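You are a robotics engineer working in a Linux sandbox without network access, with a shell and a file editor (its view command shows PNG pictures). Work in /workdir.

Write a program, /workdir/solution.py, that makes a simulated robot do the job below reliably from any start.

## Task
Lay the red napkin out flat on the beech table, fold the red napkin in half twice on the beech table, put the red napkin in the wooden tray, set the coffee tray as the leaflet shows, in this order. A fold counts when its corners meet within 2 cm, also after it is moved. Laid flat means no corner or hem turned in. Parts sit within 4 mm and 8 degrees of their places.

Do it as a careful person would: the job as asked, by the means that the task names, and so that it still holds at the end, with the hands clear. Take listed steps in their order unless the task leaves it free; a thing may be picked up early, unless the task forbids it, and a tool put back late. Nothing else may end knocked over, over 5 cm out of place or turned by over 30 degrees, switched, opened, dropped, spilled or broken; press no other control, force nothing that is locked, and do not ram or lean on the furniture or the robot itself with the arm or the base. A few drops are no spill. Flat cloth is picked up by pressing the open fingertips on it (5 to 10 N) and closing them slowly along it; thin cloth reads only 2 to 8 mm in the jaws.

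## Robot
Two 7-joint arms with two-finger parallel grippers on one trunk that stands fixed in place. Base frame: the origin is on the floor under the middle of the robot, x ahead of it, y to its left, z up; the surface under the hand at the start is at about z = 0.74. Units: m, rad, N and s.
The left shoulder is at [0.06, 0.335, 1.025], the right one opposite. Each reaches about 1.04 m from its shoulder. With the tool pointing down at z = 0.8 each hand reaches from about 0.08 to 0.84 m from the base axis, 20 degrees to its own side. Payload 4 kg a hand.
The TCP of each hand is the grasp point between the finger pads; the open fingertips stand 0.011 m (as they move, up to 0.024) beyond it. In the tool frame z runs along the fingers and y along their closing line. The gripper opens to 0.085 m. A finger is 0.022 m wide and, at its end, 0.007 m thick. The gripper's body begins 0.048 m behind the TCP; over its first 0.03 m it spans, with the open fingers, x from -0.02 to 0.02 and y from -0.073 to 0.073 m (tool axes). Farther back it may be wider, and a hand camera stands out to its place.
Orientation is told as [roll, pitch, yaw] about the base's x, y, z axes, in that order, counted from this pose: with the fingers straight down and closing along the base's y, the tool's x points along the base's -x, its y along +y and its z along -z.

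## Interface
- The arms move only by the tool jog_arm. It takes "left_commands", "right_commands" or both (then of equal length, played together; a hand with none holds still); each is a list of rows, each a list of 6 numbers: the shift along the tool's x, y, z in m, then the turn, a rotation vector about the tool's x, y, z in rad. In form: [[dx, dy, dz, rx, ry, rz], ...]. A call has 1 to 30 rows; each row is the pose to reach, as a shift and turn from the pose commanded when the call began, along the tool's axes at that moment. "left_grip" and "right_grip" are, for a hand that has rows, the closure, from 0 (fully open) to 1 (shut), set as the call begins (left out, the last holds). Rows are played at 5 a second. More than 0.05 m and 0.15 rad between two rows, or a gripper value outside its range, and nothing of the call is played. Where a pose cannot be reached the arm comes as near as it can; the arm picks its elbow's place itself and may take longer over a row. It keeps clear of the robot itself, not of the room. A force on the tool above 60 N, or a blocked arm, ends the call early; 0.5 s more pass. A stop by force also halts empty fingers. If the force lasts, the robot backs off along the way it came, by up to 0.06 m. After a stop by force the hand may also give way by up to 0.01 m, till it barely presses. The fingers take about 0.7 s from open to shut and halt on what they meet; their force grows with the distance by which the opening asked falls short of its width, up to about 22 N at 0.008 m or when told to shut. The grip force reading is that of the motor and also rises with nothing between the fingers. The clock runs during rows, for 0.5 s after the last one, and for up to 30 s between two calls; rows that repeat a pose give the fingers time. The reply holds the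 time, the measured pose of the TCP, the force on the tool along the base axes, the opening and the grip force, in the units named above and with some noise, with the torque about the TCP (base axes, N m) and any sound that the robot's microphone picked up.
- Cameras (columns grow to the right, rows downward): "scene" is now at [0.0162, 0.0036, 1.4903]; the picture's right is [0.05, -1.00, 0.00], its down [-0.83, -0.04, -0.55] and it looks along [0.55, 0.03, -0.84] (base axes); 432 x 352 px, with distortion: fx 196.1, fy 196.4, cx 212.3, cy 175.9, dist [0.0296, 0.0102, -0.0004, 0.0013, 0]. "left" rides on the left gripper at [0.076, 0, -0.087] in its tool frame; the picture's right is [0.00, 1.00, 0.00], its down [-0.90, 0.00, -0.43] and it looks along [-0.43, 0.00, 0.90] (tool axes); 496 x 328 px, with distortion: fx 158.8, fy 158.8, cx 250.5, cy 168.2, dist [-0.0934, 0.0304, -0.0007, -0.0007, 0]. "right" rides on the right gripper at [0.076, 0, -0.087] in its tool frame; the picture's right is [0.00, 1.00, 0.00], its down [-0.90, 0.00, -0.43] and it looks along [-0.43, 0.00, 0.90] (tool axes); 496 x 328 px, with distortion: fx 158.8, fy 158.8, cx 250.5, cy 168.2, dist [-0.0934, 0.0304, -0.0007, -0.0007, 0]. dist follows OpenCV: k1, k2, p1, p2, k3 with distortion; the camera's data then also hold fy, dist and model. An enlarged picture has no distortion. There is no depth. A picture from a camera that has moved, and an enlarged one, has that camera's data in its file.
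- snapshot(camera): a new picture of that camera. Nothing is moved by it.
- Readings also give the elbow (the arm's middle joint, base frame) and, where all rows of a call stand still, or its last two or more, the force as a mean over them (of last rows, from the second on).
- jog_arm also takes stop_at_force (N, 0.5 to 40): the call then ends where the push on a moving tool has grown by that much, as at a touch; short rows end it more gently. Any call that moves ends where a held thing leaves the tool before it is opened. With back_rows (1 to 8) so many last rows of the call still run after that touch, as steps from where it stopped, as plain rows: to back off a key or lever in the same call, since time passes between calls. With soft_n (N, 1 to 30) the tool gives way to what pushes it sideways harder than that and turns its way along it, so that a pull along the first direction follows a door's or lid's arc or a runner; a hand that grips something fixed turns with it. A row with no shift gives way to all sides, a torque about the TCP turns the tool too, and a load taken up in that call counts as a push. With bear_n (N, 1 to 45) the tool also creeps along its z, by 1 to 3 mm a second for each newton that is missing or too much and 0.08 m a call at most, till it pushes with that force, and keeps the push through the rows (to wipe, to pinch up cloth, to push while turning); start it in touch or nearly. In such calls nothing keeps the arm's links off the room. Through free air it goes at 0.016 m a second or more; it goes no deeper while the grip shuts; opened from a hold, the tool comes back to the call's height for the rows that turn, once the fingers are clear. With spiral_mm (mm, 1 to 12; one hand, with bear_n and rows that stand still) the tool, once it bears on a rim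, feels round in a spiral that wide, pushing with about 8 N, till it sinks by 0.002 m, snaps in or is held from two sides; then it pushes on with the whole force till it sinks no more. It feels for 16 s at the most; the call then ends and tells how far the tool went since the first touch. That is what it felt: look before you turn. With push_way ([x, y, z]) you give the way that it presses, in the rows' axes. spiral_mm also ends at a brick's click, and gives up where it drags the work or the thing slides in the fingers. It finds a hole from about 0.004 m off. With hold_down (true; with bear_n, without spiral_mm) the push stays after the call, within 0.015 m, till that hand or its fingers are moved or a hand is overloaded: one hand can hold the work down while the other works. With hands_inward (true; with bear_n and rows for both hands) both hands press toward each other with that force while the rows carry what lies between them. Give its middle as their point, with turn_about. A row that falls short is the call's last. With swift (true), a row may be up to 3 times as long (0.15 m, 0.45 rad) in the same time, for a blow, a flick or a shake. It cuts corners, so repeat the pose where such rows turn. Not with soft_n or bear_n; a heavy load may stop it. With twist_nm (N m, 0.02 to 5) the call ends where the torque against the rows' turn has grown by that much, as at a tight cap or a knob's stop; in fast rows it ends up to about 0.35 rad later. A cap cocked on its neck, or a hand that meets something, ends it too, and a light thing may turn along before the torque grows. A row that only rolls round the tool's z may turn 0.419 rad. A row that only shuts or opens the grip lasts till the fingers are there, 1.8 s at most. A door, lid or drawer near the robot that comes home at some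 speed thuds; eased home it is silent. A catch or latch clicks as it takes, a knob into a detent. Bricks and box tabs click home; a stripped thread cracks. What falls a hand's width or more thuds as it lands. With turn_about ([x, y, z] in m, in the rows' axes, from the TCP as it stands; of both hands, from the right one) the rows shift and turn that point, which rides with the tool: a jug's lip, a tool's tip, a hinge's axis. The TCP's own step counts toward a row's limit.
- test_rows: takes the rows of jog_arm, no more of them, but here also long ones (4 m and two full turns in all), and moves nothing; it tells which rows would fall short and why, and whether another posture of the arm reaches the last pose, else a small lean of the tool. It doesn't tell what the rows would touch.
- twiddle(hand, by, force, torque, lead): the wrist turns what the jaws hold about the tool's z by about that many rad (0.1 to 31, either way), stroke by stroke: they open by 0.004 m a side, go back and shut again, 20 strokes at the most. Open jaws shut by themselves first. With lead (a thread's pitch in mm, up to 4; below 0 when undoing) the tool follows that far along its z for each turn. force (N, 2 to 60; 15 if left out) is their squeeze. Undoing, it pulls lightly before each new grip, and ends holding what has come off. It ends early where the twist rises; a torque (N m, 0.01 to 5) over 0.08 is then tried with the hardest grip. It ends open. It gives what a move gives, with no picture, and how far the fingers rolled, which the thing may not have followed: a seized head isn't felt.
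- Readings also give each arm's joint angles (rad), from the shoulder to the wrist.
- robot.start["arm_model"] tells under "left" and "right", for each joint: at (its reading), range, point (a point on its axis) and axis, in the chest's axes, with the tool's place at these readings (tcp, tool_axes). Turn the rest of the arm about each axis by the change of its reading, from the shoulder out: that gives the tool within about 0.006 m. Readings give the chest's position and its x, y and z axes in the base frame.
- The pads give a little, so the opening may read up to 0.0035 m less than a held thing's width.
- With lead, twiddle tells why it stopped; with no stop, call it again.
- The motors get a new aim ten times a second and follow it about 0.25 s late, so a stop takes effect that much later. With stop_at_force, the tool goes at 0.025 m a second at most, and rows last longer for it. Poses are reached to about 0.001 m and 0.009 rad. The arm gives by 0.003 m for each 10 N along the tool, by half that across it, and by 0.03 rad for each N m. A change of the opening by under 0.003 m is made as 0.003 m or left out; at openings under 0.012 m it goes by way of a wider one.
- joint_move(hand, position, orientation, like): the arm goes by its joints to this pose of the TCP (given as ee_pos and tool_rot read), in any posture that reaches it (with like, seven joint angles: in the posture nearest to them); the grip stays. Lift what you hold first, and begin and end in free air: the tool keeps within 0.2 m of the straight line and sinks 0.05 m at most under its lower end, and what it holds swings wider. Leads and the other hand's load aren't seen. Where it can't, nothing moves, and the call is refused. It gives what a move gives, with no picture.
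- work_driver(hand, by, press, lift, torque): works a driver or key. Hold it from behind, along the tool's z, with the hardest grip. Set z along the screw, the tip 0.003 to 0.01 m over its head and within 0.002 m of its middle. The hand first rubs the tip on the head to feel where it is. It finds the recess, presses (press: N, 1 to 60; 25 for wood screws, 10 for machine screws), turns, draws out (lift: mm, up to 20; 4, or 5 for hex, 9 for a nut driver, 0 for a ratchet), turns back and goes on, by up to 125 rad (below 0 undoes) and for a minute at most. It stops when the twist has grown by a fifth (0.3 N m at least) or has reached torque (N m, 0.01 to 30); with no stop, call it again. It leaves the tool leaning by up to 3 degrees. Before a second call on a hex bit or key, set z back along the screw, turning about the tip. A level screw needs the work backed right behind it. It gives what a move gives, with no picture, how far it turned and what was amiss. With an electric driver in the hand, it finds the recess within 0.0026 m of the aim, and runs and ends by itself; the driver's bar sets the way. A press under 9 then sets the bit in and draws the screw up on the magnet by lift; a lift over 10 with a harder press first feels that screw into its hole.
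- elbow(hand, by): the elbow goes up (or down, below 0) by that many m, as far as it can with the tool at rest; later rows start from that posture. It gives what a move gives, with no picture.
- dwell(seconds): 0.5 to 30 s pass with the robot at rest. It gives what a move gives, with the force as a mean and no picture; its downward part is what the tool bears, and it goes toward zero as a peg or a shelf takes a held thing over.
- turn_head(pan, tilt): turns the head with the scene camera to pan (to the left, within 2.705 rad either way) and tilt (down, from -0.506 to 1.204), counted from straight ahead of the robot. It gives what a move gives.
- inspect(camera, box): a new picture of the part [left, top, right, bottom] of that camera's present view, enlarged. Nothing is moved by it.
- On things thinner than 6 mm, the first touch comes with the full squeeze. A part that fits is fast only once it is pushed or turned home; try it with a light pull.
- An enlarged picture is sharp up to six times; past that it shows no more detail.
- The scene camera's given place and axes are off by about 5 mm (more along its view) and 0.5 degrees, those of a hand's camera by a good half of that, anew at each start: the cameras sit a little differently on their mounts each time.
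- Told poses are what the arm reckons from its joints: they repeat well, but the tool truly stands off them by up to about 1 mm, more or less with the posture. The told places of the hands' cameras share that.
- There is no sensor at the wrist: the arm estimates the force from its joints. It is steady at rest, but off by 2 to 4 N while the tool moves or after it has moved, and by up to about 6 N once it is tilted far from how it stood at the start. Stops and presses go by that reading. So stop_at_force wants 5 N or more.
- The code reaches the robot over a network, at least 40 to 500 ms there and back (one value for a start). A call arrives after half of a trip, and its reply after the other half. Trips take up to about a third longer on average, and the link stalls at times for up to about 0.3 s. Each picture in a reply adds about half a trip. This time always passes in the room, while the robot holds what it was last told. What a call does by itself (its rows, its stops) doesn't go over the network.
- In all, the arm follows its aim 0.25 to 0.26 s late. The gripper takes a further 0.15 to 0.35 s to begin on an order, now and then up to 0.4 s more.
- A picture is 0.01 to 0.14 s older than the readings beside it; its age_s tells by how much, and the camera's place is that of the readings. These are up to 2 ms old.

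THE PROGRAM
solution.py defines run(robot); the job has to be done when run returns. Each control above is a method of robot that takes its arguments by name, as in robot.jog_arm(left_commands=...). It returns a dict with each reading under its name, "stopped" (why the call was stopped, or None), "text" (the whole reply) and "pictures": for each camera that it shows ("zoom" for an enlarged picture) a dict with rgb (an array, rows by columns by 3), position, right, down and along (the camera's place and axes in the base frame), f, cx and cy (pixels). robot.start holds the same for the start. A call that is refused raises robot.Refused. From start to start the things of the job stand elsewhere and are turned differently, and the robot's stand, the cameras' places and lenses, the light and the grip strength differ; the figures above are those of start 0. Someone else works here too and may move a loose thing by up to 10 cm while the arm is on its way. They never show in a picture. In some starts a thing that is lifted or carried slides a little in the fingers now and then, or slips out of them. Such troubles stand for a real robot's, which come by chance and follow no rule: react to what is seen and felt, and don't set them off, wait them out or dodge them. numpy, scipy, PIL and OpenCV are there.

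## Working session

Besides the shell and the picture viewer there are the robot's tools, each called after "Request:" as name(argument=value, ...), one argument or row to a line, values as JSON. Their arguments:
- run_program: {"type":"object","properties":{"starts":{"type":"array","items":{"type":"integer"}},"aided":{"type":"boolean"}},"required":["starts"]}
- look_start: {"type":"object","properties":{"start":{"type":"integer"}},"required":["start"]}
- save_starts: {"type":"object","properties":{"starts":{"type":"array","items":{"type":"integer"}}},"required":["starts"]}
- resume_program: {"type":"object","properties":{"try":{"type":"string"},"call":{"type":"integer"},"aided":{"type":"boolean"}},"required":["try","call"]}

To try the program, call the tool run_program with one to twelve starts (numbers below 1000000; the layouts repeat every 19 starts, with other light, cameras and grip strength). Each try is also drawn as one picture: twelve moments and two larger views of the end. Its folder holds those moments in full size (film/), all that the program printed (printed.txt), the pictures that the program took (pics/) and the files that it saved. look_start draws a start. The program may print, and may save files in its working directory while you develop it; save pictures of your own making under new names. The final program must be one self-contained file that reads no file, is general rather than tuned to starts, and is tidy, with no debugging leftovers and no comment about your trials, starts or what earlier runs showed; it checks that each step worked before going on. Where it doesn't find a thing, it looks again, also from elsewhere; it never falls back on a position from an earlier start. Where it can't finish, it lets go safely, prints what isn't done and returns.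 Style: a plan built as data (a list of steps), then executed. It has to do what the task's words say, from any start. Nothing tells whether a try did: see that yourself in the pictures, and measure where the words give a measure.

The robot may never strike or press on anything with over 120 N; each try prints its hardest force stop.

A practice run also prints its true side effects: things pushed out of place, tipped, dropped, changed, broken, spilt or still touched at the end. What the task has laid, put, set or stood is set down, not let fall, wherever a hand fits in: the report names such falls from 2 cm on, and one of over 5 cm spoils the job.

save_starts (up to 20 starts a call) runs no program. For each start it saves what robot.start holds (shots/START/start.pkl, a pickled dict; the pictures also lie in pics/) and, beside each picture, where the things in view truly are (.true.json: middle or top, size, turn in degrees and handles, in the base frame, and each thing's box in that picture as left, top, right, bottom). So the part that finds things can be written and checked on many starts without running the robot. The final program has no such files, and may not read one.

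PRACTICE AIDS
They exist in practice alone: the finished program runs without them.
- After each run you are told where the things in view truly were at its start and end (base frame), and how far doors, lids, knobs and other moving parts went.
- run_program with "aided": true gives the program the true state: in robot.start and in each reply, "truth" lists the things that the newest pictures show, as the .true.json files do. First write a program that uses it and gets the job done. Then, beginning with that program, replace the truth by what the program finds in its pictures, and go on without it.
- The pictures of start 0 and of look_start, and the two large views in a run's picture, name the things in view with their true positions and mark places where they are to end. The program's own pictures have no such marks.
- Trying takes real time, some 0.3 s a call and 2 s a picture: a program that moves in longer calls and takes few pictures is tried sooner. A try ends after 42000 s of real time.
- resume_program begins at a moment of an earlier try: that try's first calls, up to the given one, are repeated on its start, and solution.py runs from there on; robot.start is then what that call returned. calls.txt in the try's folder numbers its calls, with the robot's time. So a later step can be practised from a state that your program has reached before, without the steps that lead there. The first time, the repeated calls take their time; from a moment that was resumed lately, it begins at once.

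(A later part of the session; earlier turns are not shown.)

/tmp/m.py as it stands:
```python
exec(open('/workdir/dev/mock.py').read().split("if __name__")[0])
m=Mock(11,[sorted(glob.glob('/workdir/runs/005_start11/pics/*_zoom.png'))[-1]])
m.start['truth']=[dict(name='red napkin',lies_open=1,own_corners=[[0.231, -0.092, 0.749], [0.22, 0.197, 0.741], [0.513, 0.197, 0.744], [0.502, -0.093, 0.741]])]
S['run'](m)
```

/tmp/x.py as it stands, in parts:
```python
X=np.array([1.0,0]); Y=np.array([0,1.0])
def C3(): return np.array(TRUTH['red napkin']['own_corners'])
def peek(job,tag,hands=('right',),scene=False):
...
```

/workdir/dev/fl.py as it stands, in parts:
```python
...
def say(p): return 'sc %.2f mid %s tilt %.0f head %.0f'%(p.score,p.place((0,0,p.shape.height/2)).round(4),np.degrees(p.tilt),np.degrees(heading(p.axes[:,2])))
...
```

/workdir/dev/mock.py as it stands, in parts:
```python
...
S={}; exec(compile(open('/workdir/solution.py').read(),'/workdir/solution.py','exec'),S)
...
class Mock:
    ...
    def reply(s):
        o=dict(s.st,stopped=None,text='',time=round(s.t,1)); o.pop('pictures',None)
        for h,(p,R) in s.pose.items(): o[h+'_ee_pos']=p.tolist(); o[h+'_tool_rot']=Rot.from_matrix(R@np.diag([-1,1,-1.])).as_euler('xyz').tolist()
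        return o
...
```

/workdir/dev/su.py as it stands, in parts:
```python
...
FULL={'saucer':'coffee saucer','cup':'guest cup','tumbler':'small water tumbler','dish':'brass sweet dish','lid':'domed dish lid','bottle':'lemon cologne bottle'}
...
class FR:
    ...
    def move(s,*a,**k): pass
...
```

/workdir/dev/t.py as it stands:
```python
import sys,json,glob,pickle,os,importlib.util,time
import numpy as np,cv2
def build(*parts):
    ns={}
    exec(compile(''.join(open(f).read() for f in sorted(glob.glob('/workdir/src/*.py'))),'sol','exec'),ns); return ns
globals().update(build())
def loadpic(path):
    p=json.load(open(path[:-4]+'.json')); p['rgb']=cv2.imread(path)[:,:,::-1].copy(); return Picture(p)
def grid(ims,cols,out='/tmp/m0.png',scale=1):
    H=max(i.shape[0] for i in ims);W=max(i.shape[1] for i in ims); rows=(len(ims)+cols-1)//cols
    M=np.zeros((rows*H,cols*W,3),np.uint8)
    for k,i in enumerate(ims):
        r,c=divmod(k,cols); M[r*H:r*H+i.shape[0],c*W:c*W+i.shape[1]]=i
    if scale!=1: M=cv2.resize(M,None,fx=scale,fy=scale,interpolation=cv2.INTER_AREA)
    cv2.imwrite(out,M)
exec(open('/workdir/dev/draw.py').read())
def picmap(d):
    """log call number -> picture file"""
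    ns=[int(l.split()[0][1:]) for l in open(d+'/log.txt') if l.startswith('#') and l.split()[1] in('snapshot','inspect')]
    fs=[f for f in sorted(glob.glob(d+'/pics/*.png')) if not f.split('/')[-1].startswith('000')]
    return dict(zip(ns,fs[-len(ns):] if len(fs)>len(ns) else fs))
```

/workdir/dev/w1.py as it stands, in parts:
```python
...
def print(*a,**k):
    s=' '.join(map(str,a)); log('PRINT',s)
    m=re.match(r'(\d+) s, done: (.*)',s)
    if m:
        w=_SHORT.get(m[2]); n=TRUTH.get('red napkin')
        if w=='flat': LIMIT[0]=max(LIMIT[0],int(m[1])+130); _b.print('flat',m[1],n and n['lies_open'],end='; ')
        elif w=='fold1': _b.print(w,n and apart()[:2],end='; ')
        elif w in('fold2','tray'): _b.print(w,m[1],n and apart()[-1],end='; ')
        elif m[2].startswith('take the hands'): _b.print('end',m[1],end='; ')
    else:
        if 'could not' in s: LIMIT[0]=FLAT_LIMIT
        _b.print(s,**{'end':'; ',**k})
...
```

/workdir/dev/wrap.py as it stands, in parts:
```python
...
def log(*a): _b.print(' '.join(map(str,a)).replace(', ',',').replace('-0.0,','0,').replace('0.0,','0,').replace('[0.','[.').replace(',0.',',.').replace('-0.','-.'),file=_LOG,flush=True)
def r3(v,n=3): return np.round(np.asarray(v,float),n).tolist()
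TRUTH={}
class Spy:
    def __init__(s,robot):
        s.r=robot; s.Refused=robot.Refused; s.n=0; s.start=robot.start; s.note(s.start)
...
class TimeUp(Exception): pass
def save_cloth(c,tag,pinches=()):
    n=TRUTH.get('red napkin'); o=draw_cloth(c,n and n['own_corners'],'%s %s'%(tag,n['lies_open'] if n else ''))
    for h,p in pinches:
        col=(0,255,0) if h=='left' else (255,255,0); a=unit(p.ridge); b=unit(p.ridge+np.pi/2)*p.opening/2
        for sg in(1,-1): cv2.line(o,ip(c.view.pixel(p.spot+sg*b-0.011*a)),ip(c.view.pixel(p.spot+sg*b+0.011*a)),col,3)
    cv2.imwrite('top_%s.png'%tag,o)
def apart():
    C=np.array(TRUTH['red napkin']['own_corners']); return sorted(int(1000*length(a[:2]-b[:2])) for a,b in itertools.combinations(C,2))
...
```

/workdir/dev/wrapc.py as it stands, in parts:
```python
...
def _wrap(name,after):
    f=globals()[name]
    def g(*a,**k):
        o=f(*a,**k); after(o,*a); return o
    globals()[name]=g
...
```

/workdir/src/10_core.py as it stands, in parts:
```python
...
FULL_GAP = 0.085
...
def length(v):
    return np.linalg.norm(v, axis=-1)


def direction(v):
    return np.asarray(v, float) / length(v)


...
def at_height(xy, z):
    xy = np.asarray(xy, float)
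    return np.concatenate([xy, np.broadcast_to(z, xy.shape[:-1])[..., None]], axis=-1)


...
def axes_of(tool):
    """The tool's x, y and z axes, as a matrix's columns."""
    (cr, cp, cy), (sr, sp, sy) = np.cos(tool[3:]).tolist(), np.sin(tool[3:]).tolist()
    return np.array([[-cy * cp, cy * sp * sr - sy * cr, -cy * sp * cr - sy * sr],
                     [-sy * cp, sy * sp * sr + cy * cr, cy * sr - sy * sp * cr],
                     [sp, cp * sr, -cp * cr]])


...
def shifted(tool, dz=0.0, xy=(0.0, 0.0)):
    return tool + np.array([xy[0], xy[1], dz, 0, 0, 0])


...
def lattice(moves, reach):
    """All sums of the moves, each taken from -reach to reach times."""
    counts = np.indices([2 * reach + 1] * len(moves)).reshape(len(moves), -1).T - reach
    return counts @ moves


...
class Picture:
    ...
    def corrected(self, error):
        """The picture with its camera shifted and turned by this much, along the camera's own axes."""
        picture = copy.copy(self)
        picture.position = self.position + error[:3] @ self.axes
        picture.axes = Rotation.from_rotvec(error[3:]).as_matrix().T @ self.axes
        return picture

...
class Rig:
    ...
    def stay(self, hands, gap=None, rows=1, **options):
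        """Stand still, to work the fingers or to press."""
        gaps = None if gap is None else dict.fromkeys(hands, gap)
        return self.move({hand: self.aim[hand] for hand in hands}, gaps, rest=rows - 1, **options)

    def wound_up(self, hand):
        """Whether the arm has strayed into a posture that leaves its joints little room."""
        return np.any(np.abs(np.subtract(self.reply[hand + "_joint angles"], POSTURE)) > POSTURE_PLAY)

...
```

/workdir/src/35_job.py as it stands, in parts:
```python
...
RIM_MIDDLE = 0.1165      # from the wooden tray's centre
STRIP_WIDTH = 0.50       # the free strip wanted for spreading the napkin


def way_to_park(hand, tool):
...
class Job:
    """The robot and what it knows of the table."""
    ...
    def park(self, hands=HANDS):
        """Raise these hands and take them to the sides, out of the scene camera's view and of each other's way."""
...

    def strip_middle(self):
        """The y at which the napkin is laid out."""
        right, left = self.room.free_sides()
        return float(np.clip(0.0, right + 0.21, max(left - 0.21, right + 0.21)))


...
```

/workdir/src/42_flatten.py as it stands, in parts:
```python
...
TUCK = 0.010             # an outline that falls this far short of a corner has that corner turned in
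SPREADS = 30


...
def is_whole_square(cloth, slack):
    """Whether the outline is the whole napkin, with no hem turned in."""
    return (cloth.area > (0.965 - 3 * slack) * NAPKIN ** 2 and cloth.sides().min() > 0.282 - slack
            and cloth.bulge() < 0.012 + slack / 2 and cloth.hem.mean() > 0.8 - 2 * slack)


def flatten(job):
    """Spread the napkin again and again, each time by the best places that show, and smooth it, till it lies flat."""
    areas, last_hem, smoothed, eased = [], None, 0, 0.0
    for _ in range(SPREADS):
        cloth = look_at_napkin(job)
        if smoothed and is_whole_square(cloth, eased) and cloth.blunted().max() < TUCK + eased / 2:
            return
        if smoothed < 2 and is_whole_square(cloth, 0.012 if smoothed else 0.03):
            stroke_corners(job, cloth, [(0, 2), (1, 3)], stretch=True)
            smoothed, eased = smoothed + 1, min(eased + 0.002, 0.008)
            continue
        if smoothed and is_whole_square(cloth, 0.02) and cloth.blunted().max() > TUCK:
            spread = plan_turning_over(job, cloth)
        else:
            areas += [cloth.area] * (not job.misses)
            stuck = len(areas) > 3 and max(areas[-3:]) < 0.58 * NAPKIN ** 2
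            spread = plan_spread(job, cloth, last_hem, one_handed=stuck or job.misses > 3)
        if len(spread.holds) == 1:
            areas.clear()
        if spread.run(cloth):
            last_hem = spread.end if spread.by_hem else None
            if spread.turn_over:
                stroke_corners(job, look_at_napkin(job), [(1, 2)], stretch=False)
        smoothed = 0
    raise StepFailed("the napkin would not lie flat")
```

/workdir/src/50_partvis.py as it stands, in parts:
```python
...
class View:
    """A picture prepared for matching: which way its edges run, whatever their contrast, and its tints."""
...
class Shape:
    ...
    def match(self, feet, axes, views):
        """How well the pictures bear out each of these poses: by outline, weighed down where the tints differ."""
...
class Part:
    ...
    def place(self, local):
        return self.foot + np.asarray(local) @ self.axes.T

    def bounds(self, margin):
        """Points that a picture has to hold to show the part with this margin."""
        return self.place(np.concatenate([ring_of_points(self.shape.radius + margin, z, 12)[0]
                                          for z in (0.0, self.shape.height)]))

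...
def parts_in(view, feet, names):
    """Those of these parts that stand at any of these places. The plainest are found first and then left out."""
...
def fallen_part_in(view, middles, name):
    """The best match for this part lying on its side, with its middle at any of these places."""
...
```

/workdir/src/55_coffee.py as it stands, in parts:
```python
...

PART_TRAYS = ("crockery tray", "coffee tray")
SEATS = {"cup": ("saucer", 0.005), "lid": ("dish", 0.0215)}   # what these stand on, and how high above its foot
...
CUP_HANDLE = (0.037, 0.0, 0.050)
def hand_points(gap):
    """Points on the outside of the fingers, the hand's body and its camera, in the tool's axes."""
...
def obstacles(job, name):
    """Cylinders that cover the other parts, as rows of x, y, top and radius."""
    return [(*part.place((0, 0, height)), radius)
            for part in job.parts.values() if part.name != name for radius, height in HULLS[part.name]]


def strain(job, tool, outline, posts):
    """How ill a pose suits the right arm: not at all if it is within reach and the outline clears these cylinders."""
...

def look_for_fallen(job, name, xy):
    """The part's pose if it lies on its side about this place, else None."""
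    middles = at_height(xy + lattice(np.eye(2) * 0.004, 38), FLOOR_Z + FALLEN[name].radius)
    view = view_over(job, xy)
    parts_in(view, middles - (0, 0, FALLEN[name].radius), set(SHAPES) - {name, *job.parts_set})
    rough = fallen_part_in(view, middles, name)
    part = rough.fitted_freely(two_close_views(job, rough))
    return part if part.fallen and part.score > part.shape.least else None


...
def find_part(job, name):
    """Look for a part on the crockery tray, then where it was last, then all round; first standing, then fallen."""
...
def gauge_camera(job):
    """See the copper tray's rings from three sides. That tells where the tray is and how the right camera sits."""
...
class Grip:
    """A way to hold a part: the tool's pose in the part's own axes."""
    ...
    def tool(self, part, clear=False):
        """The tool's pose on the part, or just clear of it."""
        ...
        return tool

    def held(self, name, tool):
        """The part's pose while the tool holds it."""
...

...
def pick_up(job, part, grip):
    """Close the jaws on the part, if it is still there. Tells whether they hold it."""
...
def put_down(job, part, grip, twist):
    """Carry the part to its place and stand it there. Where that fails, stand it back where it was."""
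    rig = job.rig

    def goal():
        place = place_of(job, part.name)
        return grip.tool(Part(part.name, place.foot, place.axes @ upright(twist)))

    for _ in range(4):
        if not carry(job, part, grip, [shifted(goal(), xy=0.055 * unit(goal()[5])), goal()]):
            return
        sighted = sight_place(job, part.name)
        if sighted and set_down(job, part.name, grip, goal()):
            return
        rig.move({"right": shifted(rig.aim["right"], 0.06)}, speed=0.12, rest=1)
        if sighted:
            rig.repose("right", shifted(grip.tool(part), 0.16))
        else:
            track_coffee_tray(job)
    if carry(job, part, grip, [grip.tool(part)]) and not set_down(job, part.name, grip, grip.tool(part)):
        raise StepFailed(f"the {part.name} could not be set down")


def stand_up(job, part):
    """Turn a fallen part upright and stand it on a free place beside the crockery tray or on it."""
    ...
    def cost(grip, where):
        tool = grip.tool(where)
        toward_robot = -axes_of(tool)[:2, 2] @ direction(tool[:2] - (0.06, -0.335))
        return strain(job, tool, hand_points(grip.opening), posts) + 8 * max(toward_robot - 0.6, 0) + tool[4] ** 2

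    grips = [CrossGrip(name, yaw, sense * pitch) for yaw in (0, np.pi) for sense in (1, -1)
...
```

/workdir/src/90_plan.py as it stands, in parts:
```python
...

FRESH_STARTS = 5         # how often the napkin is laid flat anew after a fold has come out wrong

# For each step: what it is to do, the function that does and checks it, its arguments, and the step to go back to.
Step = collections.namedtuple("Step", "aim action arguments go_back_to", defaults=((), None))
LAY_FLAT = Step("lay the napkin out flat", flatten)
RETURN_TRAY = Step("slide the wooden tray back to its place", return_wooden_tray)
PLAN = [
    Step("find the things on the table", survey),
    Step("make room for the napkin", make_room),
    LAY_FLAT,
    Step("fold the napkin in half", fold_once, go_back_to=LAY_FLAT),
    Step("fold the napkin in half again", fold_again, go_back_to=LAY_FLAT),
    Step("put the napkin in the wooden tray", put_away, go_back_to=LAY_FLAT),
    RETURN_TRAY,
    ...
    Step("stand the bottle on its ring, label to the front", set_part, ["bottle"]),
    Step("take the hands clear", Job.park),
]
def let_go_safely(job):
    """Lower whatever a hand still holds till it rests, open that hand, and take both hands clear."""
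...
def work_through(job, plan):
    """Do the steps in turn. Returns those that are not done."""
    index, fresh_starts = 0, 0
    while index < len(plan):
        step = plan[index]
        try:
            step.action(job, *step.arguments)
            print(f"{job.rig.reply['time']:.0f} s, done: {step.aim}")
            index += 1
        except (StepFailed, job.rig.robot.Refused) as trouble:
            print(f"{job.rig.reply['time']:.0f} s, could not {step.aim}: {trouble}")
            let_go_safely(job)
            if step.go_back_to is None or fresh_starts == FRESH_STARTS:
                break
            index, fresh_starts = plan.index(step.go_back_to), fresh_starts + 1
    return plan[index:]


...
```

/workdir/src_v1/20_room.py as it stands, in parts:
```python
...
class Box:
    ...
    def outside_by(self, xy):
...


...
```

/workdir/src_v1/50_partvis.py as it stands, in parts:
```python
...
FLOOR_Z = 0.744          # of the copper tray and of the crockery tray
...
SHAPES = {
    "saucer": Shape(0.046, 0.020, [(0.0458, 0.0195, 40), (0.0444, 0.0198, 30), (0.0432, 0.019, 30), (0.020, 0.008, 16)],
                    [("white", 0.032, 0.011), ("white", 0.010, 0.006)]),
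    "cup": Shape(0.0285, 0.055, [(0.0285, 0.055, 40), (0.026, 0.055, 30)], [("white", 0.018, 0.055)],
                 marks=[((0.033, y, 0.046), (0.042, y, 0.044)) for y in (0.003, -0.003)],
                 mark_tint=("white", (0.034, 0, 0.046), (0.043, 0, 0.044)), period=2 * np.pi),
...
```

```bash
cd /workdir; cat > dev/fl2.py <<'E'
exec(open('/workdir/dev/fl.py').read().split("if __name__")[0])
d='/workdir/runs/033_start44'; pm=picmap(d); err=np.array(eval([l for l in open(d+'/log.txt') if l.startswith('GAUGE')][0].split()[1]))/1000
pic=lambda n: loadpic(pm[n]).corrected(err); ims=[]
print([n for n in pm if n>225])
for n in [k for k in pm if 232<k<250]:
    P=pic(n)
    if P.dist is None: continue
    xy=np.array([.575,-.393]); v=View(P,0.8); mid=at_height(xy+lattice(np.eye(2)*0.004,38),FLOOR_Z+0.0285)
    f=parts_in(v,mid-(0,0,0.0285),set(SHAPES)-{'cup','saucer'})
    r=fallen_part_in(v,mid,'cup'); print(n,P.position.round(2),list(f),say(r))
E
python3 dev/fl2.py
```

```text
[229, 231, 233, 235, 237, 239, 241, 243, 245, 247, 250]
233 [ 0.52 -0.33  1.07] ['dish', 'lid', 'bottle', 'tumbler'] sc 0.34 mid [ 0.615  -0.413   0.7725] tilt 86 head -36
235 [ 0.56 -0.37  1.07] ['dish', 'lid', 'bottle', 'tumbler'] sc 0.33 mid [ 0.567  -0.261   0.7725] tilt 86 head 0
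237 [ 0.29 -0.26  1.07] ['dish', 'tumbler'] sc 0.18 mid [ 0.559  -0.365   0.7725] tilt 86 head 132
239 [ 0.65 -0.33  1.07] ['dish', 'lid'] sc 0.43 mid [ 0.615  -0.413   0.7725] tilt 86 head -36
241 [ 0.53 -0.15  1.07] ['dish'] sc 0.41 mid [ 0.607  -0.401   0.7725] tilt 86 head -48
243 [ 0.53 -0.51  1.07] ['lid'] sc 0.46 mid [ 0.615  -0.417   0.7725] tilt 86 head -24
245 [ 0.31 -0.08  1.07] [] sc 0.41 mid [ 0.663  -0.537   0.7725] tilt 86 head -36
247 [ 0.31 -0.44  1.07] ['dish', 'lid', 'bottle'] sc 0.40 mid [ 0.627  -0.409   0.7725] tilt 86 head -168
```

```bash
cd /workdir; python3 - <<'E'
import re
def sub(f,a,b):
    s=open(f).read(); assert s.count(a)==1,(f,a,s.count(a)); open(f,'w').write(s.replace(a,b))
sub('src/55_coffee.py','''        return strain(job, tool, hand_points(grip.opening), posts) + 8 * max(toward_robot - 0.6, 0) + tool[4] ** 2
''','''        return (strain(job, tool, hand_points(grip.opening), posts) + 8 * max(toward_robot - 0.6, 0) + tool[4] ** 2
                + 4 * max(-3.8 - tool[5], 0))
''')
sub('src/42_flatten.py','SPREADS = 30\n','')
sub('src/42_flatten.py','    for _ in range(SPREADS):\n','    while job.patience() > 0:\n')
sub('src/35_job.py','''STRIP_WIDTH = 0.50       # the free strip wanted for spreading the napkin
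''','''STRIP_WIDTH = 0.50       # the free strip wanted for spreading the napkin
NAPKIN_SECONDS = 1500    # after this long the napkin is not laid out anew
''')
sub('src/35_job.py','''    def strip_middle(self):''','''    def patience(self):
        """The part of the time for the napkin that is still left."""
        return 1 - self.rig.reply["time"] / NAPKIN_SECONDS

    def strip_middle(self):''')
sub('src/90_plan.py','''FRESH_STARTS = 5         # how often the napkin is laid flat anew after a fold has come out wrong

''','')
sub('src/90_plan.py','''    index, fresh_starts = 0, 0
''','''    index = 0
''')
sub('src/90_plan.py','''            if step.go_back_to is None or fresh_starts == FRESH_STARTS:
                break
            index, fresh_starts = plan.index(step.go_back_to), fresh_starts + 1
''','''            if step.go_back_to is None or job.patience() <= 0:
                break
            index = plan.index(step.go_back_to)
''')
E
cat > dev/wa.py <<'E'


import builtins as _b
_SHORT={'find the things on the table':'survey','make room for the napkin':'room','lay the napkin out flat':'flat','fold the napkin in half':'fold1','fold the napkin in half again':'fold2','put the napkin in the wooden tray':'tray','slide the wooden tray back to its place':'back'}
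T0=_time.time()
def real(): return _time.time()-T0
_PHASE=['']
def print(*a,**k):
    s=' '.join(map(str,a)); log('PRINT',s,'real %.0f'%real())
    m=re.match(r'(\d+) s, done: (.*)',s); n=TRUTH.get('red napkin')
    if m:
        w=_SHORT.get(m[2]); _PHASE[0]=w
        if w=='flat': _b.print('flat',m[1],n and n['lies_open'],end='; ')
        elif w=='fold1': _b.print(w,n and apart()[:2],end='; ')
        elif w in('fold2','tray'): _b.print(w,m[1],n and apart()[-1],end='; ')
        elif m[2].startswith('take the hands'): _b.print('end',m[1],end='; ')
    else:
        if 'could not' in s: _PHASE[0]=''; s=s.split(':')[-1]+' %s'%(n and (apart()[:2],apart()[-1]),)
        _b.print(s,**{'end':'; ',**k})
_look2=look_at_napkin
def look_at_napkin(job):
    c=_look2(job)
    if real()>REAL_FLAT and _PHASE[0] not in('flat','fold1','fold2') and not is_whole_square(c,0.004) or real()>REAL_FLAT+1500: raise TimeUp()
    return c
_spread=corner_spread
def corner_spread(job,cloth,number):
    o=_spread(job,cloth,number); log('SPREAD %.1f true %s'%(1000*o,apart()[-1])); _b.print('(est %.0f)'%(1000*o),end=' '); return o
_wrap('look_for_fallen',lambda o,job,name,xy: log('FALLEN',name,o and ('%.2f'%o.score,r3(o.middle),r3(o.axes[:,2],2)),TRUTH.get(FULL[name])))
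def topple(job,name):
    rig=job.rig; part=find_part(job,name); posts=obstacles(job,name); S=part.shape; opts=[]
    for yaw in np.radians(np.arange(0,360,15)):
        grip=Grip(name,yaw,0.0); tool=grip.tool(part)
        for sense in(1,-1):
            t=tool.copy(); t[4]+=sense*0.95; held=grip.held(name,t); t[2]+=FLOOR_Z+0.004-held.bounds(0.0)[:,2].min(); held=grip.held(name,t)
            way=direction(held.axes[:2,2]); lie=held.foot[:2]+np.outer(np.linspace(0,S.height,5),way)
            room=min([(length(lie-(x,y))-r-S.radius).min() for x,y,_,r in posts]+[(-job.room.things['crockery tray'].outside_by(lie)-S.radius).min()])
            handle=[(*part.place(CUP_HANDLE),0.009)]*(name=='cup')
            opts.append((strain(job,tool,hand_points(grip.opening),posts+handle)+strain(job,t,hand_points(grip.opening),posts)-100*min(room,0.01)+4*max(-3.8-t[5],0)+8*max(-axes_of(t)[:2,2]@direction(t[:2]-(0.06,-0.335))-0.6,0),grip,t))
    c,grip,t=min(opts,key=lambda o:o[0]); log('TOPPLE',name,c,r3(t))
    if not pick_up(job,part,grip): return
    rig.move({'right':[shifted(rig.aim['right'],0.08),shifted(t,0.08)]},speed=0.1,spin=0.6)
    rig.move({'right':t},speed=0.06,rest=1); rig.stay(['right'],gap=min(grip.opening+0.01,FULL_GAP),rows=3)
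    back=t.copy(); back[:3]-=0.05*axes_of(t)[:,2]
    rig.move({'right':[back,shifted(back,0.08)]},speed=0.08,go_on=True)
    job.park(['right'])
    for _ in range(3):
        part=find_part(job,name); print(name,'fallen' if part.fallen else 'stands',TRUTH[FULL[name]]['tilt'])
        if not part.fallen: break
        stand_up(job,part)
        if rig.wound_up('right'): job.park(['right'])
REAL_FLAT=5000
def run(robot):
    job=Job(Spy(robot)); log('START',_time.time())
    cut=PLAN.index(RETURN_TRAY)
    try:
        work_through(job,PLAN[:cut+1])
    except TimeUp: print('time up',job.rig.reply['time'])
    except Exception: log(_tb.format_exc()); print(_tb.format_exc()[-300:])
    log('MID',_time.time(),job.rig.reply['time'])
    names=['tumbler','bottle','cup']; k=int(job.room.things['coffee tray'].centre[0]*1e4)%3
    try:
        for i,name in enumerate(names[k:]+names[:k]):
            if real()>REAL_FLAT+200: break
            if i==0: gauge_camera(job)
            try: topple(job,name)
            except StepFailed as e: print(e); let_go_safely(job)
    except Exception: log(_tb.format_exc()); print(_tb.format_exc()[-300:])
    log('END',_time.time())
E
cat src/90_plan.py dev/wa.py > /tmp/x.py; dev/mk.sh /tmp/x.py; cat dev/m.py | head -60; timeout 500 python3 dev/su.py 12 | cut -c1-220
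```

```text
import sys; sys.path.insert(0,'/workdir/dev')
import mock,glob,numpy as np
n=int(sys.argv[1]); naps=[sorted(glob.glob(f'/workdir/runs/{a}/pics/*_zoom.png'))[int(b)] for a,b in (x.split(':') for x in sys.argv[2:])]
m=mock.Mock(n,naps); mock.S['TRUTH'].update(m.T); mock.S['run'](m)
0 | cup | [ 0.65 -0.37  0.79] yaw -199 pitch  -11 strain 0.0 q [ 1.   0.5  1.4 -0.5] | [ 0.7  -0.46  0.78] yaw -210 pitch   74 strain 0.0 q [ 2.  -0.6 -1.3 -0.1] | 1s
1 | tum | [ 0.4  -0.18  0.79] yaw  -40 pitch  -11 strain 0.8 q [2.2 1.2 0.8 0.8] | [ 0.48 -0.11  0.78] yaw  -60 pitch   74 strain 0.0 q [ 1.3 -0.1  1.3  2.2] | 1s
2 | bot | [ 0.56 -0.46  0.78] yaw -189 pitch  -23 strain 0.0 q [ 1.1  0.5  1.5 -0.2] | [ 0.46 -0.59  0.79] yaw -180 pitch   63 strain 0.0 q [ 2.3  0.6 -0.5  1. ] | 1s
3 | cup | [ 0.63 -0.36  0.79] yaw  -63 pitch  -46 strain 0.0 q [1.6 1.5 1.2 0.6] | [ 0.75 -0.44  0.79] yaw -120 pitch   40 strain 0.0 q [1.  0.1 1.  1.4] | 1s
4 | tum | [ 0.5  -0.3   0.79] yaw -161 pitch  -34 strain 0.0 q [ 1.2  0.5  1.6 -0.2] | [ 0.52 -0.33  0.79] yaw -150 pitch   52 strain 0.0 q [ 2.4  0.4 -0.6  0.9] | 1s
5 | bot | [ 0.43 -0.5   0.78] yaw -175 pitch   34 strain 2.1 q [ 2.4  0.4 -0.4  0.6] | [ 0.56 -0.41  0.79] yaw  -90 pitch  -52 strain 0.0 q [1.5 1.2 1.4 0.5] | 1s
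6 | cup | [ 0.63 -0.38  0.79] yaw -165 pitch  -11 strain 0.0 q [1.1 0.6 1.3 0. ] | [ 0.67 -0.28  0.78] yaw -150 pitch   74 strain 0.0 q [ 2.   0.6 -0.6  1.1] | 1s
7 | tum | [ 0.49 -0.24  0.79] yaw -185 pitch  -34 strain 1.2 q [ 1.2  0.4  1.5 -0.5] | [ 0.51 -0.22  0.79] yaw -210 pitch   52 strain 0.0 q [ 2.2 -1.3 -0.9  0. ] | 1s
8 | bot | [ 0.56 -0.46  0.78] yaw -201 pitch  -23 strain 0.0 q [ 1.   0.4  1.5 -0.4] | [ 0.55 -0.44  0.79] yaw -210 pitch   63 strain 0.0 q [ 2.4 -0.5 -1.3 -0.4] | 1s
9 | cup | [ 0.74 -0.38  0.79] yaw -242 pitch  -11 strain 7.3 q [ 0.4  2.4 -1.6  2.3] | [ 0.68 -0.38  0.78] yaw -210 pitch   74 strain 0.0 q [ 2.  -0.8 -1.2 -0.2] | 1s
10 | tum | [ 0.44 -0.24  0.78] yaw  -82 pitch  -46 strain 0.0 q [1.8 1.1 1.4 0.1] | [ 0.49 -0.21  0.79] yaw  -90 pitch   40 strain 0.0 q [1.9 0.2 0.6 1.6] | 1s
11 | bot | [ 0.42 -0.36  0.78] yaw  -22 pitch  -11 strain 0.4 q [2.3 1.4 0.6 1.4] | [ 0.48 -0.53  0.78] yaw  -90 pitch   74 strain 0.0 q [ 0.8 -0.1  1.8  2.2] | 1s
```

```bash
cd /workdir; mkdir -p /tmp/mk && cd /tmp/mk && timeout 550 python3 /workdir/dev/m.py 14 016_start33:0 2>&1 | tail -c 1500; tail -5 log.txt | cut -c1-300
```

```text
 the napkin would not lie flat ([69, 114], 269);       ~~~~~~~~~~~~^^^^^
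  File "/workdir/solution.py", line 2244, in g
    o=f(*a,**k); after(o,*a); return o
  File "/workdir/solution.py", line 1915, in gauge_camera
    raise StepFailed("the rings on the coffee tray are not to be seen")
StepFailed: the rings on the coffee tray are not to be seen
; tail: cannot open 'log.txt' for reading: No such file or directory
```

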